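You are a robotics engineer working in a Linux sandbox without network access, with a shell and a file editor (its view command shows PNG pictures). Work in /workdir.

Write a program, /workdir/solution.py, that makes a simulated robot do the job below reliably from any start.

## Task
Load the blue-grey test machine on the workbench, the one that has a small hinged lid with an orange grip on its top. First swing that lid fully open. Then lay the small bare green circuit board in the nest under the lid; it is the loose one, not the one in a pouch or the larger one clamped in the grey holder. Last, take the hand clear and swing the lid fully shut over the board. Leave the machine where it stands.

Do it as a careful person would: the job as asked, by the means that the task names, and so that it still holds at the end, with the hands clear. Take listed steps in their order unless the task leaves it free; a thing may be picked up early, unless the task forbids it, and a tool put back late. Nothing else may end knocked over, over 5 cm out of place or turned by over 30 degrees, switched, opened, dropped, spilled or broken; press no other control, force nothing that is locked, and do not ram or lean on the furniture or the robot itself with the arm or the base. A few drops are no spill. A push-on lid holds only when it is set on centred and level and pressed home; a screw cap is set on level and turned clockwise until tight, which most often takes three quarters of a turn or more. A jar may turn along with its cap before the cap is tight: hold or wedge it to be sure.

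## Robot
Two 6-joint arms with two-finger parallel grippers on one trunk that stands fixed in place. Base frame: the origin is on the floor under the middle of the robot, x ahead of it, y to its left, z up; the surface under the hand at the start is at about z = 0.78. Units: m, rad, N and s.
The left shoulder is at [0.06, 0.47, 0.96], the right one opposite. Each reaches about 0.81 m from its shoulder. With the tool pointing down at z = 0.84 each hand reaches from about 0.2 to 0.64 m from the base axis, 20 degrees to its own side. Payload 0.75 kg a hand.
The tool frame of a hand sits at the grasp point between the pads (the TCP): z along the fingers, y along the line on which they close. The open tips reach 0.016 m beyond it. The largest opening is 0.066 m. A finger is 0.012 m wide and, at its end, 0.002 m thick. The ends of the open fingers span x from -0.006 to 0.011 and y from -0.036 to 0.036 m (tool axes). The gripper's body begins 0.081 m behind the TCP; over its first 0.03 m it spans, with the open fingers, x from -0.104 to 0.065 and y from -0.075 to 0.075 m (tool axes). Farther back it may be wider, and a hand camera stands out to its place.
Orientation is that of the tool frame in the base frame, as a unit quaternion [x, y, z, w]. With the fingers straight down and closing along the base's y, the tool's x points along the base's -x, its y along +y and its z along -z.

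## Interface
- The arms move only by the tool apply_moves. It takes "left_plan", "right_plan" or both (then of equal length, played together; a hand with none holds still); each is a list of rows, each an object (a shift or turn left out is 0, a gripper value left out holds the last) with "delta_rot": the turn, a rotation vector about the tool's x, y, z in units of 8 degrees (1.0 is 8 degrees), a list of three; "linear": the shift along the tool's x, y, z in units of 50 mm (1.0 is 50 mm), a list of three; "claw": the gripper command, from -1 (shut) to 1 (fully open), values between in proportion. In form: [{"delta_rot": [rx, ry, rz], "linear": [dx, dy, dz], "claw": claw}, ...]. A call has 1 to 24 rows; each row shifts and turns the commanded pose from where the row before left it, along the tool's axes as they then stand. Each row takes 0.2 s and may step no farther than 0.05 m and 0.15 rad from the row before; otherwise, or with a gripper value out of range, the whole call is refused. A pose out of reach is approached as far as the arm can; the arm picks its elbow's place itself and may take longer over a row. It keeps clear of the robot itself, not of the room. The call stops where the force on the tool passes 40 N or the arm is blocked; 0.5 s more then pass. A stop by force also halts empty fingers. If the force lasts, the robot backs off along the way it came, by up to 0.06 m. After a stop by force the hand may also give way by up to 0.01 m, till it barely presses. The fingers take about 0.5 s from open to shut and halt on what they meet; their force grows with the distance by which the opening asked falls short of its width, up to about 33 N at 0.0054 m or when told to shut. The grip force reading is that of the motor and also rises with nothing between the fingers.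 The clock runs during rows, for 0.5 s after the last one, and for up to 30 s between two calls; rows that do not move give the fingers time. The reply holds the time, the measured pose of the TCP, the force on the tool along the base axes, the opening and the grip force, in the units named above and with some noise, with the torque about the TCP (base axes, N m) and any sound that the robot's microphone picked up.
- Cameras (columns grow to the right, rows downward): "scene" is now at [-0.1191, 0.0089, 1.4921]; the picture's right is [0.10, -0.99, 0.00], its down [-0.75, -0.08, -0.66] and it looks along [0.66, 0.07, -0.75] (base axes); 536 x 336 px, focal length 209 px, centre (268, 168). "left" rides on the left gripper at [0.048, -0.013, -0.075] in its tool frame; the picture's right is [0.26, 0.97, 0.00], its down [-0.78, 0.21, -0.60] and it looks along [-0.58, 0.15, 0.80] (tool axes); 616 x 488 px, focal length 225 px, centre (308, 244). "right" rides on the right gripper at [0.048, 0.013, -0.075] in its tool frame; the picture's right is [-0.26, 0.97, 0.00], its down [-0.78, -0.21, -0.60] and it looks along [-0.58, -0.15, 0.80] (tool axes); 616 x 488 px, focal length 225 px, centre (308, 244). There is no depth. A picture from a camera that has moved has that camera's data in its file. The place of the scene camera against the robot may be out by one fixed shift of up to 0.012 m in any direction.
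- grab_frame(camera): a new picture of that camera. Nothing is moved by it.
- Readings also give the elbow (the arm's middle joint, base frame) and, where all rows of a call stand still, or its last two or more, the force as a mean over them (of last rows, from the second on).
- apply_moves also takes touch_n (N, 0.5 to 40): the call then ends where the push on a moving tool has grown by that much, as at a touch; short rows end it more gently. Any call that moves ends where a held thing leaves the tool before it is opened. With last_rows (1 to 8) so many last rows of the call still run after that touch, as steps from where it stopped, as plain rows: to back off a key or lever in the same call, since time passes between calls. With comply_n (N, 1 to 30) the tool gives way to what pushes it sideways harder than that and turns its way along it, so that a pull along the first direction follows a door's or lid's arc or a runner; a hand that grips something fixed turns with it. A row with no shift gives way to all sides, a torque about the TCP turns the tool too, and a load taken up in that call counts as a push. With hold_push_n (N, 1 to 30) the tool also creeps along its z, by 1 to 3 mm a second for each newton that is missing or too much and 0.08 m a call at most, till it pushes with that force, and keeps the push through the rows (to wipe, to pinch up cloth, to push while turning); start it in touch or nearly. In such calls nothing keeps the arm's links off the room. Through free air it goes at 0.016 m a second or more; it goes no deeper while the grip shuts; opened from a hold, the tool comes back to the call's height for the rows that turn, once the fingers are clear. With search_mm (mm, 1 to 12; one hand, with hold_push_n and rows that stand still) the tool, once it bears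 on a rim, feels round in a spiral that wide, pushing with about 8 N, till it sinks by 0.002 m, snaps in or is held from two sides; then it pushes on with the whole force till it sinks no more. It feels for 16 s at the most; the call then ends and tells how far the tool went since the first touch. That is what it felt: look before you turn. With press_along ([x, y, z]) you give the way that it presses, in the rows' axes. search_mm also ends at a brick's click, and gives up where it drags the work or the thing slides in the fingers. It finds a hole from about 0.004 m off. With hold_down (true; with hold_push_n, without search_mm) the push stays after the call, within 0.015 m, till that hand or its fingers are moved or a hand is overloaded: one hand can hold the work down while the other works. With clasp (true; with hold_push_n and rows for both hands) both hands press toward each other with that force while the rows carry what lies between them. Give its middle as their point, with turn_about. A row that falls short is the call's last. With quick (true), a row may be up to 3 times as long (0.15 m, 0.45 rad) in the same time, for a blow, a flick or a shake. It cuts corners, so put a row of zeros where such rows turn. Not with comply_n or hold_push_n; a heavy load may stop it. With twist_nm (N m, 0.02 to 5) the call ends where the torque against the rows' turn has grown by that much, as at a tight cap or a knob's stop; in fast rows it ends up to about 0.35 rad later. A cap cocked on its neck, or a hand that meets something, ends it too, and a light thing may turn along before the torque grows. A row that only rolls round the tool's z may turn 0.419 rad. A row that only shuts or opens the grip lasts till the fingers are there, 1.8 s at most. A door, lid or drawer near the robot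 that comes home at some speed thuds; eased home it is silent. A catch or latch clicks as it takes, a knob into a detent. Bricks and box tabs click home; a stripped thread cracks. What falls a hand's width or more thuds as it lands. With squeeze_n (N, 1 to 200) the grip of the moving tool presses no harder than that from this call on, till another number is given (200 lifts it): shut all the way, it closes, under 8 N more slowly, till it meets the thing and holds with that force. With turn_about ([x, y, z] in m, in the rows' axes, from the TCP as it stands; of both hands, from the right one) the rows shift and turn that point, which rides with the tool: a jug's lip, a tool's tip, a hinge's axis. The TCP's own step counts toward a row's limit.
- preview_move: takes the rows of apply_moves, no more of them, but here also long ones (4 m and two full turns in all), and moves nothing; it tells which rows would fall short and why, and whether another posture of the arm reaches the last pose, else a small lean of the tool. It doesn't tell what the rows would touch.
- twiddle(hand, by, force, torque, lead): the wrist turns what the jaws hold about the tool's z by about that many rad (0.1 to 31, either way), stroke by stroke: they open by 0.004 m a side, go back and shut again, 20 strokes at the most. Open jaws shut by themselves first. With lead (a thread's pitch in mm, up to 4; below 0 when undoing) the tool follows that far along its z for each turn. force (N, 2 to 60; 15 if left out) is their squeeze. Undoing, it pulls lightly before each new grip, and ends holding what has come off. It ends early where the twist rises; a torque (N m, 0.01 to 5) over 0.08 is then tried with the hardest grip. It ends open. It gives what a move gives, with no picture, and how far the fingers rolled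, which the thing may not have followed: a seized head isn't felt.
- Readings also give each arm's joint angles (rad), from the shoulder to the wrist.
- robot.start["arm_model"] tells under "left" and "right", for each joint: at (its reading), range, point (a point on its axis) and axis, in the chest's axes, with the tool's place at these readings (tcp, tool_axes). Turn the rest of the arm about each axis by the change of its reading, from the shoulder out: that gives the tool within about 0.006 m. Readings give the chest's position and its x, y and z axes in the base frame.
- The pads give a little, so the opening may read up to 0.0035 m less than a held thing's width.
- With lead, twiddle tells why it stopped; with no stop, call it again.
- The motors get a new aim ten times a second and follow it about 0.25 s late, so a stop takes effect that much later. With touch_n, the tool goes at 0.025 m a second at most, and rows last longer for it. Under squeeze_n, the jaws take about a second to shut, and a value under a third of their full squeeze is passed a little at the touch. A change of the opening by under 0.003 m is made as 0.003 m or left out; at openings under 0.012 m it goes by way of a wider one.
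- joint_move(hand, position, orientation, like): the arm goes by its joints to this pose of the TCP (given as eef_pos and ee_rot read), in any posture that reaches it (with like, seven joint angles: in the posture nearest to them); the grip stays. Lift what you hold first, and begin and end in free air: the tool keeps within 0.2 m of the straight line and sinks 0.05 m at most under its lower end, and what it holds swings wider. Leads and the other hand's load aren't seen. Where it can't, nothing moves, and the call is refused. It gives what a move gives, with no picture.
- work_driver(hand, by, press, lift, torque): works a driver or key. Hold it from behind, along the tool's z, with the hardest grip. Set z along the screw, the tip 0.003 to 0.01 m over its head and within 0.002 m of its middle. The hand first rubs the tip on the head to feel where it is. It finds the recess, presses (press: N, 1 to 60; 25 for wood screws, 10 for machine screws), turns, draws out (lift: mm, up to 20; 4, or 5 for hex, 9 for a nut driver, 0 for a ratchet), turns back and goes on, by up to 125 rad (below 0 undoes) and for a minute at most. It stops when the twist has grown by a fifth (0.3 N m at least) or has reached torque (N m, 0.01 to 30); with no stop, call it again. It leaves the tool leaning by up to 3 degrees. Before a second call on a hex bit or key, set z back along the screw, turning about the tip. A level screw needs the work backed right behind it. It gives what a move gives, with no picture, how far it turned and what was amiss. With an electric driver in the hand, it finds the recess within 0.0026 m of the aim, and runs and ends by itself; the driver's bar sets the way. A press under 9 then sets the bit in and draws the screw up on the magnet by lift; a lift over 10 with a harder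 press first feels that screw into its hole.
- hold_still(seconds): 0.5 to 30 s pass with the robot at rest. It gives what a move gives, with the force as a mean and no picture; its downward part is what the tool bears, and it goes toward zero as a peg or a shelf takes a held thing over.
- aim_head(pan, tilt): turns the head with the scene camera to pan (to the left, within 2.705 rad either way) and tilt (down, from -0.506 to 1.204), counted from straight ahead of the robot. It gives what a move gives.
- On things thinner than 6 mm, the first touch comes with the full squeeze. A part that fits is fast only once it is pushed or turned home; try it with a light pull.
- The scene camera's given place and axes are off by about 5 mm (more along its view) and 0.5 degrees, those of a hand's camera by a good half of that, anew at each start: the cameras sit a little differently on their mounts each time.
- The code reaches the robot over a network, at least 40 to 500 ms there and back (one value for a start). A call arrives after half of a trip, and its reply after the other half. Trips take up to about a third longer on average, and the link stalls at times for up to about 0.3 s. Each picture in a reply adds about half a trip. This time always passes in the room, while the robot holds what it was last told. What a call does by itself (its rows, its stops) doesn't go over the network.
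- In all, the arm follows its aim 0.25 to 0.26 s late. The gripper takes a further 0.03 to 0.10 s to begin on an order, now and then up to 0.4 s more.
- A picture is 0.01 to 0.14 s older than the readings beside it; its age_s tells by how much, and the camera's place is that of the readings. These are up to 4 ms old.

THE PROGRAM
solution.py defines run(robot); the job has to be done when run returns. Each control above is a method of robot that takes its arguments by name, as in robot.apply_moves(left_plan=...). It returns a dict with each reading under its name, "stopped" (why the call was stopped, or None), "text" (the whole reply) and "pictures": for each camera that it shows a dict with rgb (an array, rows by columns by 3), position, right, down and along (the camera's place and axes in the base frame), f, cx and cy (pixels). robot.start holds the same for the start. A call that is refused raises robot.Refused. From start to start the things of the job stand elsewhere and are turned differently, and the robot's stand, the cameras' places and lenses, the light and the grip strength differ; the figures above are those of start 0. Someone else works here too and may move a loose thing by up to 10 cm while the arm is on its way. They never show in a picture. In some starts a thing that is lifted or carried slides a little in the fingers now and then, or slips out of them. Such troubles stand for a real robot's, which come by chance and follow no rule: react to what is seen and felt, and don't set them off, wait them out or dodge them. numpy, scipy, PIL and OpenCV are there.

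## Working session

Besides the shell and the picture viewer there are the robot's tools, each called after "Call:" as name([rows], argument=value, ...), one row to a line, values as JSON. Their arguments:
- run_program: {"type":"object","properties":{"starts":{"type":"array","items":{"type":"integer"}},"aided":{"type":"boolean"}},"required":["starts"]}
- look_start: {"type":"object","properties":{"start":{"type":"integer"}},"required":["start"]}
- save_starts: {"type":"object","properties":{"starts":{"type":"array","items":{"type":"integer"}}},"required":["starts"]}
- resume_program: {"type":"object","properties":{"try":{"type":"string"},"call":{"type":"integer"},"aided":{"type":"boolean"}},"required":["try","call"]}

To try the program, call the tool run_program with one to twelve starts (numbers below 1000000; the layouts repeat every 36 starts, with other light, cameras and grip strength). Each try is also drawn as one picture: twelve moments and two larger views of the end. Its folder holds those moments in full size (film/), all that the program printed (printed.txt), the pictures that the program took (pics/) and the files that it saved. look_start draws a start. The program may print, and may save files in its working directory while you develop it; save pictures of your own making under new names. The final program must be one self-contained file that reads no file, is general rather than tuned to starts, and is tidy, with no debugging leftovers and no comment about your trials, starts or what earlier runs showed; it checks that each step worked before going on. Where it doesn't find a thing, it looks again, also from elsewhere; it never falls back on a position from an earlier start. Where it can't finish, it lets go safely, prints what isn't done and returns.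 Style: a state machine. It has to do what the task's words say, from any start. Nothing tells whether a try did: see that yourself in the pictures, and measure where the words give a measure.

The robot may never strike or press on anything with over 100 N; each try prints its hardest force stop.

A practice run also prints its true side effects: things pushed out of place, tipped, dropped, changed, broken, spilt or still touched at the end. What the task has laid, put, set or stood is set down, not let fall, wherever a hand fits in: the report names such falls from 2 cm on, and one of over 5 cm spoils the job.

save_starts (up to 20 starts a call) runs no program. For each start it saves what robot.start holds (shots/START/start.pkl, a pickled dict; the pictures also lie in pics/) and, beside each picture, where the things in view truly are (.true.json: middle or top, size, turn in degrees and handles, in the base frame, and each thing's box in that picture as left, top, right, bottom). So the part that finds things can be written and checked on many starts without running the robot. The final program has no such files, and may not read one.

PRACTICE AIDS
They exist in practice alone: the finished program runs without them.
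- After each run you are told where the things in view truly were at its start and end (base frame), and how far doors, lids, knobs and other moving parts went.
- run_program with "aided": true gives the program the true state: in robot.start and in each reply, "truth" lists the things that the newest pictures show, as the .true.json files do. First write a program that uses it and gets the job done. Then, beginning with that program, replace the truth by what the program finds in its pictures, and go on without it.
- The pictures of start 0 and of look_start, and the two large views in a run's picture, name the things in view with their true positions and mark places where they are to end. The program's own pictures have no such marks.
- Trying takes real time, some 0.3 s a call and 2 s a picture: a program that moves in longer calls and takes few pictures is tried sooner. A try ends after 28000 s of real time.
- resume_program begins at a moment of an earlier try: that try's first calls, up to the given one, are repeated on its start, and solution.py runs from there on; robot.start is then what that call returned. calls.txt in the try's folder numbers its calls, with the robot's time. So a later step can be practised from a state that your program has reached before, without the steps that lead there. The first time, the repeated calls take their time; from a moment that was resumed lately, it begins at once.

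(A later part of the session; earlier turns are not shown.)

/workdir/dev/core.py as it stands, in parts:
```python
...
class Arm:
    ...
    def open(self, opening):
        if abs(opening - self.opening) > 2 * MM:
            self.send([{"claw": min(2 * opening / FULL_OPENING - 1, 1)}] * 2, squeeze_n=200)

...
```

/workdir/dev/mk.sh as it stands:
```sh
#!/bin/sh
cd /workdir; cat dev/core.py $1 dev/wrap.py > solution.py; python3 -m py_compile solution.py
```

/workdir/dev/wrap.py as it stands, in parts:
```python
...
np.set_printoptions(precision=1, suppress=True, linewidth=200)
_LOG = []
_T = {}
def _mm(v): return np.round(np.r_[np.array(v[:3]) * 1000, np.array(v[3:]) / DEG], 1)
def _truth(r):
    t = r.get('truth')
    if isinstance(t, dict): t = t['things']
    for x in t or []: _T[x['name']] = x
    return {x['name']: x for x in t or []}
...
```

```bash
cd /workdir; cp dev/core.py dev/core_v1.py; head -132 runs/010_start7/printed.txt | cut -c1-200
```

```text
== FIND_MACHINE call 0 t 0
   [1 t2.0] left -> [ 270.1  329.1 1000. ] miss [-0.1 -0.6  4.  -0.6 -0.8 -0.1] w 66.1 F [11.7, -8.5, 4.6]
   [2 t4.2] right -> [ 269.9 -328.9 1000. ] miss [ 1.2 -0.4  3.6  0.7 -0.6  0.1] w 66.1 F [9.0, 8.1, 5.3]
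      TRUE board [0.44, -0.283, 0.785] yaw 19.0 tilt 0 lid -0.0
== OPEN_LID call 3 t 4.2
   [4 t8.6] left -> [369.5  53.8 925. ] miss [-0.3 -1.4  3.3  0.1  0.1 -0.1] w 66.1 F [2.9, -4.1, 6.4]
      TRUE board [0.44, -0.283, 0.785] yaw 19.0 tilt 0 lid -0.0
   mount left share 0.89 [-1.7 -2.1  2.2  0.1 -0.1 -0.3]
   [5] sight left machine share 0.80 n 391 lid -0.2 innov [13.2  6.   1.6  1.1 -1.2  1.3] dhand [-9.  -2.  -1.4 -1.   1.2 -1.3] err [-9.  -2.  -1.4 -1.   1.2 -1.3] at [424.2   1.1 779.7] yaw -0.5 0.4s
   LID MEASURED -0.2
   [6 t11.1] left -> [369.5  53.8 925. ] miss [-0.9  1.1  0.4  0.3 -0.1  0.3] w 66.1 F [-12.0, 18.9, -4.3]
      TRUE board [0.44, -0.283, 0.785] yaw 19.0 tilt 0 lid -0.0
   [7] sight left machine share 0.81 n 367 lid -0.2 innov [ 0.3 -0.5 -0.2  0.  -0.   0.1] dhand [-0.   0.5  0.2 -0.   0.  -0.1] err [-9.1 -1.5 -1.4 -1.   1.2 -1.4] at [424.1   1.2 779.9] yaw -0.5 0.4s
   LID MEASURED -0.2
   [8 t14.2] left -> [352.6  54.  876.7] miss [ 0.1  1.2 -8.7  0.5  0.6 -0.3] w 66.1 F [5.0, -9.3, 2.2]
      TRUE board [0.44, -0.283, 0.785] yaw 19.0 tilt 0 lid -0.0
   [9] sight left machine share 0.85 n 322 lid -1.1 innov [ 2.  -1.4  1.5  0.   0.1 -0. ] dhand [-1.9  1.3 -1.4  0.  -0.   0. ] err [-10.9   0.7  -3.2  -0.8   1.2  -1.2] at [424.2   1.2 780.1] yaw -0.
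   [11 t16.4] left -> [360.2  53.9 860.4] miss [ 1.5  2.   2.5 -0.1 -0.1  0.3] w 54.0 F [-10.2, 16.2, 1.8]
   [12 t17.1] left -> [360.2  53.9 860.4] miss [-0.  -0.5  0.3 -0.1 -0.1  0. ] w 54.0 F [-8.7, 17.6, 0.8]
   [13 t18.3] left -> [365.3  53.8 849.5] miss [ 1.3 -0.3  1.6  0.1 -0.3 -0.5] w 54.0 F [-7.6, 11.6, 2.9]
   [14] left shut 30: w 29.4 force 32.5
   [15 t21.6] left -> [380.1  53.7 885.2] miss [ -5.6  -0.1 -11.4   0.9   1.2  -0.2] w 29.7 F [-3.9, 0.3, -11.9]
   [16] left shut 12: w 29.7 force 14.5
   [17 t27.2] left -> [469.6  52.9 913.8] miss [-4.7 -0.6 -0.6  0.1  0.5  0.1] w 29.7 F [-21.7, 25.3, -2.0]
   [18 t27.9] left -> [464.9  52.2 913.3] miss [-0.1  0.2  0.1  0.1  0.1  0.1] w 29.7 F [-11.6, 15.8, -1.1]
   [20 t30.9] left -> [451.9  53.  940.7] miss [-2.9 -0.8 -9.4  0.8  0.7 -0.2] w 53.8 F [-1.3, 2.5, -9.6]
   [21 t32.5] left -> [369.5  53.8 925. ] miss [-2.1  0.4 -5.2  0.6  0.3  0.3] w 53.8 F [6.6, -7.8, 5.5]
      TRUE board [0.44, -0.283, 0.785] yaw 19.0 tilt 0 lid 95.0
   [23] sight left machine share 0.65 n 398 lid 95.2 innov [-2.1  0.9 -1.3  0.1  0.   0.2] dhand [ 2.  -0.5  1.1 -0.1 -0.1 -0.2] err [-8.8 -1.1 -1.6 -1.2  1.1 -1.5] at [424.    1.3 780. ] yaw -0.5 0.4
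   LID MEASURED 95.2
== FIND_BOARD call 23 t 34.5
   [24 t39.2] left -> [ 270.1  329.1 1000. ] miss [-1.8 -0.2  4.4 -0.7 -0.7  0.1] w 65.8 F [11.2, -9.4, 4.0]
      TRUE board [0.44, -0.283, 0.785] yaw 19.0 tilt 0 lid 95.0
   [26 t44.0] right -> [368.6 -50.2 925. ] miss [-0.2  0.6 -0.8 -0.3  0.1 -0.2] w 66.1 F [1.8, 2.1, 6.4]
      TRUE board [0.44, -0.283, 0.785] yaw 19.0 tilt 0 lid 95.0
   mount right share 0.80 [3.1 1.8 2.2 0.  0.1 0.1]
   [27] sight right machine share 0.81 n 354 lid 95.2 innov [ 4.8 -3.7 -1.1  0.2  0.7 -1.2] dhand [-5.4  3.1  0.6 -0.2 -0.7  1.2] err [-5.4  3.1  0.6 -0.2 -0.7  1.2] at [424.1   1.4 780.1] yaw -0.5 0.
   LID MEASURED 95.2
   [28 t46.9] right -> [ 538.  -198.4  930. ] miss [-1.4  2.  -3.1  0.1  0.6  0.1] w 66.1 F [-7.0, -3.3, 1.8]
      TRUE board [0.44, -0.283, 0.785] yaw 19.0 tilt 0 lid 95.0
   mount right share 0.93 [3.1 1.8 2.1 0.  0.1 0. ]
   [29] sight right board share 0.56 n 110 lid 0.0 innov [-0.3 -4.6  2.2 -0.2 -0.4  2.2] dhand [ 0.  0.  0. -0. -0.  0.] err [-5.   3.1  0.4 -0.1 -0.7  1.1]  0.1s
   [29] sight right board share 0.55 n 110 lid 0.0 innov [ 2.9  5.6  3.5  0.2 -0.4  8.7] dhand [ 0.  0.  0. -0. -0.  0.] err [-5.   3.1  0.4 -0.1 -0.7  1.1]  0.1s
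   [29] sight right board share 1.00 n 71 lid 0.0 innov [ -1.5   2.8  -0.8   0.2  -0.  -22.5] dhand [ 0.8 -0.   0.8 -0.1 -0.1  0.3] err [-4.2  3.1  1.2 -0.3 -0.8  1.4] at [ 433.8 -281.4  780. ] yaw 19
== PICK_BOARD call 29 t 46.9
   [30 t51.6] right -> [ 433.8 -281.4  860. ] miss [0.4 0.8 1.1 0.4 0.  0.2] w 66.1 F [1.2, 0.0, 4.5]
      TRUE board [0.44, -0.283, 0.785] yaw 19.0 tilt 0 lid 95.0
   [31] sight right machine share 0.00 n 7 lid 95.2 innov [ 0.  0.  0.  0. -0. -0.] dhand [ 0.  0.  0. -0. -0. -0.] err [-3.7  2.7  1.  -0.2 -0.9  1.4]  0.0s
   [31] sight right board share 0.99 n 110 lid 0.0 innov [-0.9  1.   2.8  0.2 -0.2  1.4] dhand [ 0.3 -0.4 -2.8 -0.3  0.1  0. ] err [-3.4  2.2 -1.8 -0.4 -0.8  1.5] at [ 435.2 -280.6  780. ] yaw 19.4 0.
   [33 t54.7] right -> [ 435.2 -280.6  798. ] miss [-0.3 -0.   2.   0.3 -0.1  0.6] w 40.0 F [3.1, 0.9, 5.3]
   [34 t55.4] right -> [ 435.2 -280.6  798. ] miss [ 2.3  1.7  0.6  0.4 -0.4  0. ] w 40.0 F [-11.9, -5.4, 2.1]
   [35 t56.2] right -> [ 435.2 -280.6  798. ] miss [-1.4 -0.7 -1.7 -0.   0.3  0. ] w 40.0 F [2.0, 0.0, 3.8]
      TRUE board [0.44, -0.283, 0.785] yaw 19.0 tilt 0 lid 95.0
   [36] sight right machine share 0.00 n 0 lid 95.2 innov [ 0. -0.  0.  0. -0.  0.] dhand [ 0.  0.  0.  0. -0.  0.] err [-3.4  2.3 -1.8 -0.4 -0.8  1.5]  0.0s
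   [36] sight right board share 0.99 n 110 lid 0.0 innov [-0.1  0.4 -1.3  0.1 -0.3  1.2] dhand [ 0.  -0.1  1.2 -0.2  0.2  0. ] err [-3.4  2.2 -0.5 -0.6 -0.6  1.5] at [ 435.9 -280.9  780. ] yaw 19.2 0.
   [37 t58.3] right -> [ 435.9 -280.9  778.5] miss [-0.9  0.   0.6 -0.1  0.1  0.3] w 40.0 F [1.7, 0.3, 5.5]
   [38 t59.0] right -> [ 435.9 -280.9  775.5] miss [-0.7  0.2  3.2  0.   0.   0.3] w 39.8 F [6.0, 1.4, 14.1]
   SET DOWN at -1.3
   [39] right shut 14: w 21.3 force 11.6
   [40 t62.7] right -> [ 435.9 -280.9  805. ] miss [-2.1 -1.8 -3.4 -0.2  0.4  0. ] w 21.3 F [-0.3, -1.9, -8.1]
== PASS_BOARD call 40 t 62.7
   [41 t67.9] right -> [299.3  32.5 801.5] miss [ 0.8 -1.2  0.6 -0.5 -0.4 -0. ] w 21.3 F [-9.7, -20.4, 0.2]
   [42 t68.7] right -> [299.3  32.5 792. ] miss [ 0.7  0.7  0.1 -0.2 -0.3 -0.2] w 21.3 F [2.2, 3.0, 5.2]
   [43 t69.9] right -> [299.3  32.5 778.5] miss [ 0.7  0.9  2.8 -0.1 -0.4 -0. ] w 21.3 F [7.6, 15.5, 11.0]
   [44 t70.6] right -> [299.3  32.5 775.5] miss [ 0.7  1.   5.8 -0.1 -0.3 -0. ] w 21.3 F [5.3, 11.2, 15.1]
   SET DOWN at 1.3
   [46 t73.8] right -> [299.9  33.4 811.5] miss [-0.2 -2.8 -8.  -0.7  0.1 -0.1] w 31.4 F [0.5, -1.5, -7.3]
== PICK_BOARD call 46 t 73.8
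   [47 t77.8] right -> [ 269.9 -328.9 1000. ] miss [-5.7 -0.5  0.8  0.4 -0.2  0. ] w 31.4 F [9.0, 7.4, 1.4]
   [49 t83.0] left -> [269.4  32.7 856.1] miss [ 0.1 -1.3  4.  -0.1 -0.2 -0. ] w 65.8 F [0.6, -4.0, 6.4]
      TRUE board [0.306, 0.032, 0.785] yaw -1.0 tilt 0 lid 95.0
   [50] sight left machine share 0.84 n 331 lid 94.3 innov [ 2.4 -1.6  2.2 -0.6  0.2 -0.3] dhand [-2.6  0.2 -2.1  0.6 -0.1  0.2] err [-12.1   1.   -4.2  -0.2   1.2  -1.1] at [424.1   1.3 780. ] yaw -0
   [50] sight left board share 0.96 n 110 lid 0.0 innov [-2.3  0.5  0.6  0.   0.1 -7.2] dhand [ 0.1  0.1 -0.6  0.  -0.1 -0. ] err [-12.1   1.   -4.8  -0.2   1.   -1.2] at [298.3  33.8 780.1] yaw -1.2 
   [52 t86.4] left -> [291.5  34.  798.7] miss [ 1.1 -0.2  2.3 -0.4 -0.1  0.3] w 39.8 F [1.5, -5.0, 5.7]
   [53 t87.2] left -> [291.5  34.  798.7] miss [1.3 1.7 0.1 0.3 0.  0.1] w 39.8 F [-7.2, 17.0, 2.3]
   [54 t88.0] left -> [291.5  34.  798.7] miss [ 1.8 -0.6  0.4  0.  -0.1  0. ] w 39.8 F [-5.7, 14.9, 4.4]
      TRUE board [0.306, 0.032, 0.785] yaw -1.0 tilt 0 lid 95.0
   [55] sight left machine share 0.80 n 209 lid 95.9 innov [-0.1 -0.8  0.4  0.1  0.1 -0.2] dhand [ 0.   0.3 -0.5 -0.1 -0.   0.2] err [-11.9   1.7  -5.2  -0.3   0.9  -0.8] at [424.1   1.3 780. ] yaw -0
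   [55] sight left board share 0.91 n 110 lid 0.0 innov [-2.2 -0.3 -0.3  0.  -0.1  4.8] dhand [-0.  -0.1  0.3 -0.   0.1  0. ] err [-12.    1.6  -4.9  -0.3   1.   -0.8] at [297.   33.2 780. ] yaw -1.2 
   [56 t90.3] left -> [297.   33.2 780.4] miss [ 0.1 -0.5  0.4 -0.3  0.   0. ] w 39.8 F [-5.9, 12.9, 6.0]
   [57 t91.1] left -> [297.   33.2 777.4] miss [ 0.2 -0.9  3.4 -0.4  0.   0.2] w 40.3 F [-6.1, 11.6, 9.9]
   SET DOWN at -1.1
   [58] left shut 14: w 21.3 force 12.3
   [59 t95.0] left -> [297.   33.2 806.9] miss [ 0.8  3.  -4.9  0.9  0.  -0.1] w 21.3 F [-0.9, 3.2, -9.3]
== LAY_BOARD call 59 t 95.0
   [60 t96.0] left -> [299.6  54.5 806.9] miss [-0.4 -1.9 -2.   0.2  0.  -0.3] w 21.3 F [6.6, -19.5, -6.1]
   [61 t98.3] left -> [402.5  53.5 838.9] miss [-0.3  0.1 -2.6 -0.1  0.1  0.1] w 21.3 F [-12.5, 18.4, 0.0]
      TRUE board [0.411, 0.053, 0.842] yaw -1.0 tilt 1 lid 95.0
   [62] sight left machine share 0.61 n 147 lid 96.6 innov [-2.7  0.2 -3.3  0.4  0.1  0.1] dhand [ 2.6  0.2  2.9 -0.4 -0.1 -0.1] err [-9.2 -0.2 -2.3 -1.   0.9 -1.1] at [424.    1.2 779.9] yaw -0.5 0.3
in hand [-2.  -0.6  1.6  0.4  0.1 -0.9] 0.9137931034482759 58
   [63 t99.5] left -> [404.5  53.5 830.9] miss [ 0.8 -2.6  0.4 -0.5 -0.1 -0.2] w 21.3 F [-8.3, 15.1, 1.3]
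   [64 t100.5] left -> [404.5  53.5 830.9] miss [-0.8  0.8 -0.6  0.4  0.1  0.2] w 21.3 F [10.3, -15.0, -3.3]
   [65 t101.7] left -> [404.5  53.5 817.4] miss [0.6 1.4 1.7 0.2 0.  0.3] w 21.3 F [1.5, -5.2, 9.4]
   [66 t102.5] left -> [404.5  53.5 814.4] miss [ 1.   1.   4.1 -0.  -0.1  0. ] w 21.3 F [3.7, -6.0, 12.6]
   SET DOWN at -0.4
   [68 t105.2] left -> [399.7  54.5 847.6] miss [ 0.9  0.2 -3.1  0.   0.1 -0.2] w 31.4 F [-0.5, 0.7, -8.5]
== CHECK_NEST call 68 t 105.2
   [69 t106.2] left -> [383.8  53.7 863.4] miss [-2.   1.7 -0.8  0.2  0.1 -0.3] w 31.4 F [12.1, -19.0, -4.1]
      TRUE board [0.411, 0.054, 0.822] yaw -1.0 tilt 0 lid 95.0
   [71] sight left machine share 0.63 n 313 lid 94.8 innov [ 0.1 -0.6 -0.  -0.1  0.2  0.1] dhand [-0.2  0.5  0.   0.1 -0.1 -0.1] err [-9.5  0.3 -2.3 -0.8  0.8 -1.3] at [424.1   1.3 780. ] yaw -0.5 0.4
   [71] sight left board share 0.94 n 110 lid 0.0 innov [-5.6 -1.1  3.6  0.9  0.7  5. ] dhand [ 0.1  0.  -0.1 -0.  -0.  -0. ] err [-9.4  0.3 -2.4 -0.9  0.8 -1.3] at [404.   55.4 820.5] yaw -1.0 0.1s
corners [22.5 13.1  5.5] 1.1487247391741753
== SHUT_LID call 71 t 108.2
   [72 t110.4] left -> [369.5  53.8 925. ] miss [-1.2  0.3 -1.2  0.4 -0.  -0. ] w 66.1 F [-1.9, 2.0, -8.6]
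      TRUE board [0.411, 0.054, 0.822] yaw -1.0 tilt 0 lid 95.0
   [73] sight left machine share 0.61 n 407 lid 95.9 innov [ 0.6  1.2 -0.8 -0.1 -0.2  0.2] dhand [-0.1 -1.   0.9  0.   0.1 -0.2] err [-9.4 -1.5 -1.1 -1.   0.9 -1.7] at [424.1   1.4 779.9] yaw -0.5 0.5
   LID MEASURED 95.9
   [74 t113.6] left -> [452.7  53.  942.3] miss [-0.7 -0.5 -0.6 -0.4  0.3  0.1] w 66.1 F [-15.0, 20.5, -3.0]
      TRUE board [0.411, 0.054, 0.822] yaw -1.0 tilt 0 lid 95.0
   [75] sight left machine share 0.77 n 284 lid 95.0 innov [ 0.3 -0.9 -0.9 -0.4 -0.1 -0.3] dhand [-0.2  0.2  1.   0.3  0.1  0.2] err [-9.1 -1.7 -0.9 -0.6  0.9 -1.6] at [424.1   1.3 779.9] yaw -0.6 0.3
   [77 t116.2] left -> [460.3  53.  926. ] miss [-0.4  0.9 -2.   0.2  0.1  0.2] w 54.0 F [3.2, -6.9, 6.3]
   [78 t117.0] left -> [460.3  53.  926. ] miss [ 2.2 -0.9  3.1 -0.4 -0.2  0.3] w 54.0 F [-3.8, 5.6, -8.3]
   [79 t118.0] left -> [460.3  53.  926. ] miss [-0.1 -1.7  1.2  0.1 -0.2 -0.4] w 54.0 F [18.4, -24.1, 1.7]
   [80 t119.1] left -> [465.4  52.9 915.1] miss [ 0.9 -0.2 -0.5 -0.1  0.1 -0.1] w 54.0 F [1.7, -4.5, 6.9]
   [81] left shut 12: w 29.7 force 9.7
      text: ['heard: click']
   [83 t128.2] left -> [364.5  53.9 842.8] miss [ 3.7  0.   4.9 -0.1 -0.6 -0.4] w 30.0 F [5.9, -6.4, 8.8]
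   [84 t129.0] left -> [368.2  53.9 847.7] miss [ 0.1  0.  -0.  -0.  -0.1  0.1] w 30.0 F [2.2, -1.6, 6.3]
   [86 t131.6] left -> [355.6  54.1 874.8] miss [ 0.2  2.3 -1.   0.5  0.3  0.2] w 53.8 F [9.6, -16.3, -3.7]
   [87 t132.7] left -> [369.5  53.8 925. ] miss [-1.   1.2 -0.3 -0.2 -0.3 -0. ] w 53.8 F [-11.4, 19.0, -3.2]
      TRUE board [0.411, 0.056, 0.822] yaw -1.0 tilt 0 lid 0.0
   [89] sight left machine share 0.76 n 376 lid -0.2 innov [-1.4  2.4  1.1  0.4 -0.1 -0. ] dhand [ 1.5 -1.3 -1.3 -0.4  0.1  0. ] err [-7.9 -2.7 -1.6 -1.2  1.1 -1.4] at [424.    1.3 780. ] yaw -0.5 0.4
   LID MEASURED -0.2
   [90 t137.3] left -> [360.2  54.  962.6] miss [-0.1  0.3  2.4 -0.  -0.2 -0.1] w 65.8 F [-1.3, 2.3, -10.2]
   [91 t140.1] left -> [ 270.1  329.1 1000. ] miss [-4.8  0.6  4.5 -0.8 -0.7  0. ] w 65.8 F [11.3, -8.8, 3.0]
Done.
```

View /workdir/runs/010_start7/film.png

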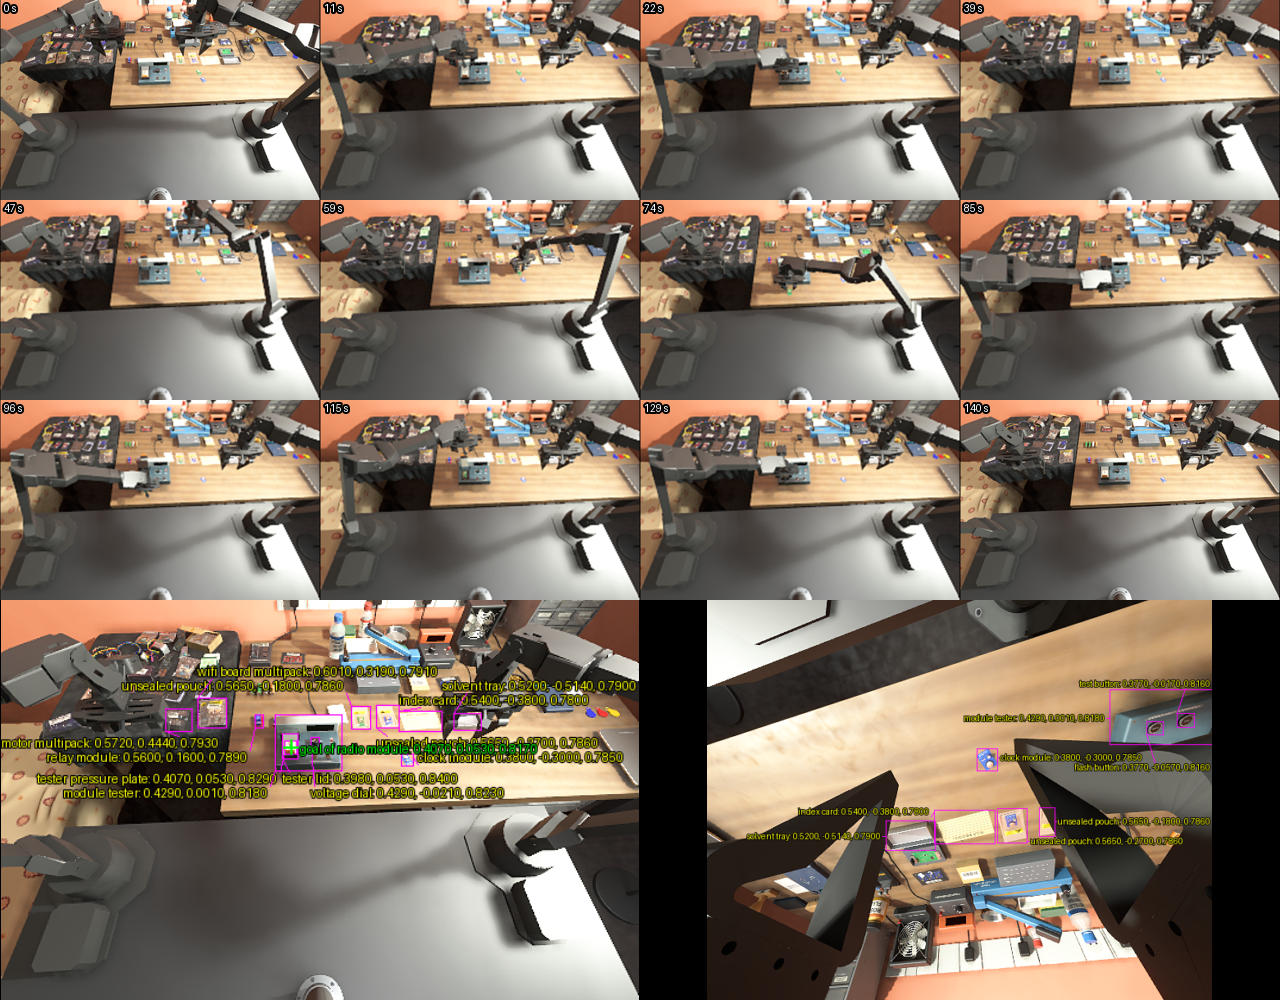

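```bash
cd /workdir; python3 - <<'E'
w=open('dev/wrap.py').read()
w=w.replace("_LOG = []\n","""_LOG = []
import builtins as _b
_DBG = open('debug.txt', 'w')
def print(*a):
    _b.print(*a, file=_DBG, flush=True)
    if a and isinstance(a[0], str) and not a[0].startswith((' ', '==', 'in hand', 'corners', 'cands')): _b.print(*a)
""")
open('dev/wrap.py','w').write(w)
E
dev/mk.sh
```

```text
(no output)
```

Call:
run_program(starts=[0,5,17,18,15,12], aided=true)

```text
start 0: the program ran to its end; ended at 239 s after 107 calls; force stops 0; side effects: none; picture: runs/011_start0/film.png
truly, at the start (base frame, m): tester lid middle [0.399, 0.002, 0.84], turned to -0.0 degrees (shut 0.0, open 95.0); radio module middle [0.413, -0.278, 0.785], turned 110.0 degrees; tester nest top [0.408, 0.002, 0.817], turned -90.0 degrees; tester pressure plate middle [0.408, 0.002, 0.826], slid to -0.0 (shut 0.0, open 0.012); test button middle [0.378, -0.068, 0.816], slid to -0.0 (shut 0.0, open 0.002); voltage dial middle [0.43, -0.072, 0.823], turned to 0.0 degrees (shut 0.0, open 270.0); module tester middle [0.43, -0.05, 0.818], turned -90.0 degrees; tester power switch middle [0.428, -0.122, 0.828], turned to -0.0 degrees (shut 0.0, open 50.0); flash button middle [0.378, -0.108, 0.816], slid to -0.0 (shut 0.0, open 0.002); clock module middle [0.38, -0.35, 0.785], turned -70.0 degrees; unsealed pouch middle [0.565, -0.23, 0.786], turned -92.0 degrees; unsealed pouch middle [0.565, -0.32, 0.786], turned -87.0 degrees; relay module middle [0.55, 0.05, 0.789], turned -102.0 degrees; relay module middle [0.56, 0.11, 0.789], turned -85.0 degrees; breadboard middle [0.575, -0.153, 0.784], turned -83.0 degrees; index card middle [0.54, -0.43, 0.78], turned -87.0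 degrees
truly, at the end (base frame, m): tester lid middle [0.454, 0.003, 0.89], turned to 92.0 degrees (shut 0.0, open 95.0); radio module middle [0.306, -0.177, 0.785], turned 104.0 degrees; tester nest top [0.411, 0.004, 0.817], turned -91.0 degrees; clock module middle [0.38, -0.35, 0.785], turned -70.0 degrees; flash button middle [0.379, -0.106, 0.816], slid to -0.0 (shut 0.0, open 0.002); tester power switch middle [0.429, -0.121, 0.828], turned to -0.0 degrees (shut 0.0, open 50.0); test button middle [0.38, -0.066, 0.816], slid to -0.0 (shut 0.0, open 0.002); voltage dial middle [0.431, -0.071, 0.823], turned to 0.0 degrees (shut 0.0, open 270.0); unsealed pouch middle [0.565, -0.32, 0.786], turned -87.0 degrees; index card middle [0.54, -0.43, 0.78], turned -87.0 degrees; unsealed pouch middle [0.565, -0.23, 0.786], turned -92.0 degrees; motor multipack middle [0.572, 0.394, 0.793], turned -90.0 degrees; module tester middle [0.432, -0.049, 0.818], turned -91.0 degrees; tester pressure plate middle [0.439, 0.003, 0.881], slid to -0.0 (shut 0.0, open 0.012); wifi board multipack middle [0.601, 0.269, 0.791], turned -90.0 degrees; solvent tray middle [0.52, -0.564, 0.79], turned -90.0 degrees
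truly, parts that move: tester lid turns from 0 (shut) to 95 (open) degrees: -0 at the start, -0 to 95 on the way, 92 at the end; tester pressure plate slides from 0 (shut) to 12 (open) mm: -0 at the start, -0 to -0 on the way, -0 at the end; test button slides from 0 (shut) to 2 (open) mm: -0 at the start, -0 to -0 on the way, -0 at the end; voltage dial turns from 0 (shut) to 270 (open) degrees: 0 at the start, 0 to 0 on the way, 0 at the end; tester power switch turns from 0 (shut) to 50 (open) degrees: -0 at the start, -0 to -0 on the way, -0 at the end; flash button slides from 0 (shut) to 2 (open) mm: -0 at the start, -0 to -0 on the way, -0 at the end; small carton flap turns from 0 (shut) to 88 (open) degrees: 0 at the start, 0 to 0 on the way, 0 at the end
PASS_BOARD: the right arm was stopped: stopped in row 13 (right hand): the held thing left the tool; the commanded pose is now the measured one
PICK_BOARD: the board is not where it was
PICK_BOARD: the board is not where it was
PICK_BOARD: the board is not where it was
PICK_BOARD: the board is not where it was
PICK_BOARD: the board is not where it was
PICK_BOARD: the board is not where it was
PICK_BOARD: the board is not where it was
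PICK_BOARD: the board is not where it was
PICK_BOARD: the board is not where it was
Not done: lay the board in the nest; shut the lid.

start 5: the program ran to its end; ended at 259 s after 104 calls; force stops 0; side effects: none; picture: runs/011_start5/film.png
truly, at the start (base frame, m): tester lid middle [0.399, 0.102, 0.84], turned to -0.0 degrees (shut 0.0, open 95.0); radio module middle [0.287, -0.174, 0.785], turned -77.0 degrees; tester nest top [0.408, 0.102, 0.817], turned -90.0 degrees; tester power switch middle [0.428, -0.022, 0.828], turned to -0.0 degrees (shut 0.0, open 50.0); flash button middle [0.378, -0.008, 0.816], slid to -0.0 (shut 0.0, open 0.002); tester pressure plate middle [0.408, 0.102, 0.826], slid to -0.0 (shut 0.0, open 0.012); test button middle [0.378, 0.032, 0.816], slid to -0.0 (shut 0.0, open 0.002); voltage dial middle [0.43, 0.028, 0.823], turned to 0.0 degrees (shut 0.0, open 270.0); module tester middle [0.43, 0.05, 0.818], turned -90.0 degrees; clock module middle [0.38, -0.25, 0.785], turned -70.0 degrees; relay module middle [0.55, 0.15, 0.789], turned -102.0 degrees; relay module middle [0.56, 0.21, 0.789], turned -85.0 degrees; unsealed pouch middle [0.565, -0.13, 0.786], turned -92.0 degrees; breadboard middle [0.575, -0.053, 0.784], turned -83.0 degrees; unsealed pouch middle [0.565, -0.22, 0.786], turned -87.0 degrees; module tester cord middle [0.632, 0.014, 0.809]
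truly, at the end (base frame, m): tester lid middle [0.454, 0.102, 0.89], turned to 95.0 degrees (shut 0.0, open 95.0); radio module middle [0.287, -0.174, 0.785], turned -77.0 degrees; tester nest top [0.408, 0.102, 0.817], turned -90.0 degrees; clock module middle [0.38, -0.25, 0.785], turned -70.0 degrees; tester pressure plate middle [0.439, 0.102, 0.882], slid to -0.0 (shut 0.0, open 0.012); index card middle [0.54, -0.33, 0.78], turned -87.0 degrees; solvent tray middle [0.52, -0.464, 0.79], turned -90.0 degrees; unsealed pouch middle [0.565, -0.22, 0.786], turned -87.0 degrees; module tester middle [0.43, 0.05, 0.818], turned -90.0 degrees; relay module middle [0.56, 0.21, 0.789], turned -85.0 degrees; voltage dial middle [0.43, 0.028, 0.823], turned to 0.0 degrees (shut 0.0, open 270.0); wifi board multipack middle [0.601, 0.369, 0.791], turned -90.0 degrees; unsealed pouch middle [0.565, -0.13, 0.786], turned -92.0 degrees; clamped circuit board middle [0.6, -0.45, 0.796], turned -90.0 degrees; motor multipack middle [0.572, 0.494, 0.793], turned -90.0 degrees; board holder middle [0.6, -0.453, 0.789], turned -90.0 degrees
truly, parts that move: tester lid turns from 0 (shut) to 95 (open) degrees: -0 at the start, -0 to 95 on the way, 95 at the end; tester power switch turns from 0 (shut) to 50 (open) degrees: -0 at the start, -0 to -0 on the way, -0 at the end; flash button slides from 0 (shut) to 2 (open) mm: -0 at the start, -0 to -0 on the way, -0 at the end; tester pressure plate slides from 0 (shut) to 12 (open) mm: -0 at the start, -0 to -0 on the way, -0 at the end; test button slides from 0 (shut) to 2 (open) mm: -0 at the start, -0 to -0 on the way, -0 at the end; voltage dial turns from 0 (shut) to 270 (open) degrees: 0 at the start, 0 to 0 on the way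, 0 at the end; small carton flap turns from 0 (shut) to 88 (open) degrees: 0 at the start, 0 to 0 on the way, 0 at the end; sealer arm turns from -28 (shut) to 0 (open) degrees: -28 at the start, -28 to -28 on the way, -28 at the end
PICK_BOARD: the board is not where it was
PICK_BOARD: the board is not where it was
PICK_BOARD: the board is not where it was
PICK_BOARD: the board is not where it was
PICK_BOARD: the board is not where it was
PICK_BOARD: the board is not where it was
PICK_BOARD: the board is not where it was
PICK_BOARD: the board is not where it was
PICK_BOARD: the board is not where it was
PICK_BOARD: the board is not where it was
Not done: lay the board in the nest; shut the lid.

start 17: the program ran to its end; ended at 195 s after 110 calls; force stops 0; side effects: none; picture: runs/011_start17/film.png
truly, at the start (base frame, m): tester lid middle [0.449, 0.052, 0.84], turned to -0.0 degrees (shut 0.0, open 95.0); radio module middle [0.37, -0.129, 0.785], turned 118.0 degrees; tester nest top [0.458, 0.052, 0.817], turned -90.0 degrees; flash button middle [0.428, -0.058, 0.816], slid to -0.0 (shut 0.0, open 0.002); test button middle [0.428, -0.018, 0.816], slid to -0.0 (shut 0.0, open 0.002); tester pressure plate middle [0.458, 0.052, 0.826], slid to -0.0 (shut 0.0, open 0.012); voltage dial middle [0.48, -0.022, 0.823], turned to 0.0 degrees (shut 0.0, open 270.0); module tester middle [0.48, 0.0, 0.818], turned -90.0 degrees; clock module middle [0.43, -0.3, 0.785], turned -70.0 degrees
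truly, at the end (base frame, m): tester lid middle [0.446, 0.054, 0.84], turned to -0.0 degrees (shut 0.0, open 95.0); tester nest top [0.455, 0.054, 0.817], turned -90.0 degrees; clock module middle [0.43, -0.3, 0.785], turned -70.0 degrees; flash button middle [0.425, -0.056, 0.816], slid to -0.0 (shut 0.0, open 0.002); tester pressure plate middle [0.455, 0.054, 0.829], slid to 0.0029 (shut 0.0, open 0.012); tester power switch middle [0.475, -0.07, 0.828], turned to -0.0 degrees (shut 0.0, open 50.0); index card middle [0.59, -0.38, 0.78], turned -87.0 degrees; unsealed pouch middle [0.615, -0.27, 0.786], turned -87.0 degrees; test button middle [0.425, -0.016, 0.816], slid to -0.0 (shut 0.0, open 0.002); solvent tray middle [0.57, -0.514, 0.79], turned -90.0 degrees; voltage dial middle [0.477, -0.02, 0.823], turned to 0.0 degrees (shut 0.0, open 270.0); unsealed pouch middle [0.615, -0.18, 0.786], turned -92.0 degrees; motor multipack middle [0.622, 0.444, 0.793], turned -90.0 degrees; wifi board multipack middle [0.651, 0.319, 0.791], turned -90.0 degrees; relay module middle [0.61, 0.16, 0.789], turned -85.0 degrees; module tester middle [0.477, 0.002, 0.818], turned -90.0 degrees
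truly, parts that move: tester lid turns from 0 (shut) to 95 (open) degrees: -0 at the start, -0 to 95 on the way, -0 at the end; flash button slides from 0 (shut) to 2 (open) mm: -0 at the start, -0 to -0 on the way, -0 at the end; test button slides from 0 (shut) to 2 (open) mm: -0 at the start, -0 to -0 on the way, -0 at the end; tester pressure plate slides from 0 (shut) to 12 (open) mm: -0 at the start, -0 to 2.9 on the way, 2.9 at the end; voltage dial turns from 0 (shut) to 270 (open) degrees: 0 at the start, 0 to 0 on the way, 0 at the end; tester power switch turns from 0 (shut) to 50 (open) degrees: -0 at the start, -0 to -0 on the way, -0 at the end
PICK_BOARD: the fingers missed the board
Done.

start 18: the program ran to its end; ended at 145 s after 90 calls; force stops 0; side effects: none; picture: runs/011_start18/film.png
truly, at the start (base frame, m): tester lid middle [0.449, 0.002, 0.84], turned to -0.0 degrees (shut 0.0, open 95.0); radio module middle [0.337, -0.249, 0.785], turned -110.0 degrees; tester nest top [0.458, 0.002, 0.817], turned -90.0 degrees; flash button middle [0.428, -0.108, 0.816], slid to -0.0 (shut 0.0, open 0.002); tester pressure plate middle [0.458, 0.002, 0.826], slid to -0.0 (shut 0.0, open 0.012); test button middle [0.428, -0.068, 0.816], slid to -0.0 (shut 0.0, open 0.002); voltage dial middle [0.48, -0.072, 0.823], turned to 0.0 degrees (shut 0.0, open 270.0); clock module middle [0.43, -0.35, 0.785], turned -70.0 degrees; module tester middle [0.48, -0.05, 0.818], turned -90.0 degrees; unsealed pouch middle [0.615, -0.23, 0.786], turned -92.0 degrees; unsealed pouch middle [0.615, -0.32, 0.786], turned -87.0 degrees; breadboard middle [0.625, -0.153, 0.784], turned -83.0 degrees; relay module middle [0.6, 0.05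, 0.789], turned -102.0 degrees; relay module middle [0.61, 0.11, 0.789], turned -85.0 degrees; index card middle [0.59, -0.43, 0.78], turned -87.0 degrees; module tester cord middle [0.682, -0.086, 0.809]
truly, at the end (base frame, m): tester lid middle [0.448, 0.003, 0.84], turned to 0.0 degrees (shut 0.0, open 95.0); tester nest top [0.458, 0.003, 0.817], turned -90.0 degrees; clock module middle [0.43, -0.35, 0.785], turned -70.0 degrees; flash button middle [0.428, -0.108, 0.816], slid to -0.0 (shut 0.0, open 0.002); tester power switch middle [0.478, -0.121, 0.828], turned to -0.0 degrees (shut 0.0, open 50.0); test button middle [0.428, -0.068, 0.816], slid to -0.0 (shut 0.0, open 0.002); voltage dial middle [0.48, -0.071, 0.823], turned to 0.0 degrees (shut 0.0, open 270.0); unsealed pouch middle [0.615, -0.32, 0.786], turned -87.0 degrees; module tester middle [0.48, -0.049, 0.818], turned -90.0 degrees; index card middle [0.59, -0.43, 0.78], turned -87.0 degrees; tester pressure plate middle [0.458, 0.003, 0.829], slid to 0.0029 (shut 0.0, open 0.012); unsealed pouch middle [0.615, -0.23, 0.786], turned -92.0 degrees; motor multipack middle [0.622, 0.394, 0.793], turned -90.0 degrees
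truly, parts that move: tester lid turns from 0 (shut) to 95 (open) degrees: -0 at the start, -0 to 95 on the way, 0 at the end; flash button slides from 0 (shut) to 2 (open) mm: -0 at the start, -0 to -0 on the way, -0 at the end; tester pressure plate slides from 0 (shut) to 12 (open) mm: -0 at the start, -0 to 2.9 on the way, 2.9 at the end; test button slides from 0 (shut) to 2 (open) mm: -0 at the start, -0 to -0 on the way, -0 at the end; voltage dial turns from 0 (shut) to 270 (open) degrees: 0 at the start, 0 to 0 on the way, 0 at the end; tester power switch turns from 0 (shut) to 50 (open) degrees: -0 at the start, -0 to -0 on the way, -0 at the end
Done.

start 15: the program ran to its end; ended at 169 s after 106 calls; force stops 0; side effects: none; picture: runs/011_start15/film.png
truly, at the start (base frame, m): tester lid middle [0.449, 0.052, 0.84], turned to -0.0 degrees (shut 0.0, open 95.0); radio module middle [0.503, -0.172, 0.785], turned -155.0 degrees; tester nest top [0.458, 0.052, 0.817], turned -90.0 degrees; flash button middle [0.428, -0.058, 0.816], slid to -0.0 (shut 0.0, open 0.002); test button middle [0.428, -0.018, 0.816], slid to -0.0 (shut 0.0, open 0.002); voltage dial middle [0.48, -0.022, 0.823], turned to 0.0 degrees (shut 0.0, open 270.0); tester pressure plate middle [0.458, 0.052, 0.826], slid to -0.0 (shut 0.0, open 0.012); module tester middle [0.48, 0.0, 0.818], turned -90.0 degrees; clock module middle [0.43, -0.3, 0.785], turned -70.0 degrees; unsealed pouch middle [0.615, -0.18, 0.786], turned -92.0 degrees; breadboard middle [0.625, -0.103, 0.784], turned -83.0 degrees
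truly, at the end (base frame, m): tester lid middle [0.449, 0.052, 0.84], turned to -0.0 degrees (shut 0.0, open 95.0); tester nest top [0.458, 0.052, 0.817], turned -90.0 degrees; clock module middle [0.43, -0.3, 0.785], turned -70.0 degrees; flash button middle [0.428, -0.058, 0.816], slid to -0.0 (shut 0.0, open 0.002); tester power switch middle [0.478, -0.072, 0.828], turned to -0.0 degrees (shut 0.0, open 50.0); tester pressure plate middle [0.458, 0.052, 0.829], slid to 0.0029 (shut 0.0, open 0.012); test button middle [0.428, -0.018, 0.816], slid to -0.0 (shut 0.0, open 0.002); index card middle [0.59, -0.38, 0.78], turned -87.0 degrees; unsealed pouch middle [0.615, -0.27, 0.786], turned -87.0 degrees; voltage dial middle [0.48, -0.022, 0.823], turned to 0.0 degrees (shut 0.0, open 270.0); solvent tray middle [0.57, -0.514, 0.79], turned -90.0 degrees; unsealed pouch middle [0.615, -0.18, 0.786], turned -92.0 degrees; motor multipack middle [0.622, 0.444, 0.793], turned -90.0 degrees; wifi board multipack middle [0.651, 0.319, 0.791], turned -90.0 degrees; relay module middle [0.61, 0.16, 0.789], turned -85.0 degrees; module tester middle [0.48, 0.0, 0.818], turned -90.0 degrees
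truly, parts that move: tester lid turns from 0 (shut) to 95 (open) degrees: -0 at the start, -0 to 95 on the way, -0 at the end; flash button slides from 0 (shut) to 2 (open) mm: -0 at the start, -0 to -0 on the way, -0 at the end; test button slides from 0 (shut) to 2 (open) mm: -0 at the start, -0 to -0 on the way, -0 at the end; voltage dial turns from 0 (shut) to 270 (open) degrees: 0 at the start, 0 to 0 on the way, 0 at the end; tester pressure plate slides from 0 (shut) to 12 (open) mm: -0 at the start, -0 to 2.9 on the way, 2.9 at the end; tester power switch turns from 0 (shut) to 50 (open) degrees: -0 at the start, -0 to -0 on the way, -0 at the end; small carton flap turns from 0 (shut) to 88 (open) degrees: 0 at the start, 0 to 0 on the way, 0 at the end
PASS_BOARD: the right arm was stopped: stopped in row 23 (right hand): the held thing left the tool; the commanded pose is now the measured one
Done.

start 12: the program ran to its end; ended at 159 s after 84 calls; force stops 0; side effects: none; picture: runs/011_start12/film.png
truly, at the start (base frame, m): tester lid middle [0.399, 0.102, 0.84], turned to -0.0 degrees (shut 0.0, open 95.0); radio module middle [0.396, -0.107, 0.785], turned -31.0 degrees; tester nest top [0.408, 0.102, 0.817], turned -90.0 degrees; flash button middle [0.378, -0.008, 0.816], slid to -0.0 (shut 0.0, open 0.002); tester power switch middle [0.428, -0.022, 0.828], turned to -0.0 degrees (shut 0.0, open 50.0); test button middle [0.378, 0.032, 0.816], slid to -0.0 (shut 0.0, open 0.002); tester pressure plate middle [0.408, 0.102, 0.826], slid to -0.0 (shut 0.0, open 0.012); voltage dial middle [0.43, 0.028, 0.823], turned to 0.0 degrees (shut 0.0, open 270.0); module tester middle [0.43, 0.05, 0.818], turned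 -90.0 degrees; relay module middle [0.56, 0.21, 0.789], turned -85.0 degrees; clock module middle [0.38, -0.25, 0.785], turned -70.0 degrees; relay module middle [0.55, 0.15, 0.789], turned -102.0 degrees; wifi board multipack middle [0.601, 0.369, 0.791], turned -90.0 degrees; unsealed pouch middle [0.565, -0.13, 0.786], turned -92.0 degrees; breadboard middle [0.575, -0.053, 0.784], turned -83.0 degrees; unsealed pouch middle [0.565, -0.22, 0.786], turned -87.0 degrees
truly, at the end (base frame, m): tester lid middle [0.398, 0.103, 0.84], turned to 0.0 degrees (shut 0.0, open 95.0); tester nest top [0.407, 0.103, 0.817], turned -90.0 degrees; clock module middle [0.38, -0.25, 0.785], turned -70.0 degrees; tester pressure plate middle [0.407, 0.103, 0.829], slid to 0.0029 (shut 0.0, open 0.012); index card middle [0.54, -0.33, 0.78], turned -87.0 degrees; solvent tray middle [0.52, -0.464, 0.79], turned -90.0 degrees; test button middle [0.376, 0.034, 0.816], slid to -0.0 (shut 0.0, open 0.002); unsealed pouch middle [0.565, -0.22, 0.786], turned -87.0 degrees; module tester middle [0.429, 0.051, 0.818], turned -90.0 degrees; relay module middle [0.56, 0.21, 0.789], turned -85.0 degrees; voltage dial middle [0.428, 0.029, 0.823], turned to 0.0 degrees (shut 0.0, open 270.0); wifi board multipack middle [0.601, 0.369, 0.791], turned -90.0 degrees; tester power switch middle [0.426, -0.021, 0.828], turned to -0.0 degrees (shut 0.0, open 50.0); flash button middle [0.376, -0.006, 0.816], slid to -0.0 (shut 0.0, open 0.002); clamped circuit board middle [0.6, -0.45, 0.796], turned -90.0 degrees; motor multipack middle [0.572, 0.494, 0.793], turned -90.0 degrees
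truly, parts that move: tester lid turns from 0 (shut) to 95 (open) degrees: -0 at the start, -0 to 95 on the way, 0 at the end; flash button slides from 0 (shut) to 2 (open) mm: -0 at the start, -0 to -0 on the way, -0 at the end; tester power switch turns from 0 (shut) to 50 (open) degrees: -0 at the start, -0 to -0 on the way, -0 at the end; test button slides from 0 (shut) to 2 (open) mm: -0 at the start, -0 to -0 on the way, -0 at the end; tester pressure plate slides from 0 (shut) to 12 (open) mm: -0 at the start, -0 to 2.9 on the way, 2.9 at the end; voltage dial turns from 0 (shut) to 270 (open) degrees: 0 at the start, 0 to 0 on the way, 0 at the end
Done.
```

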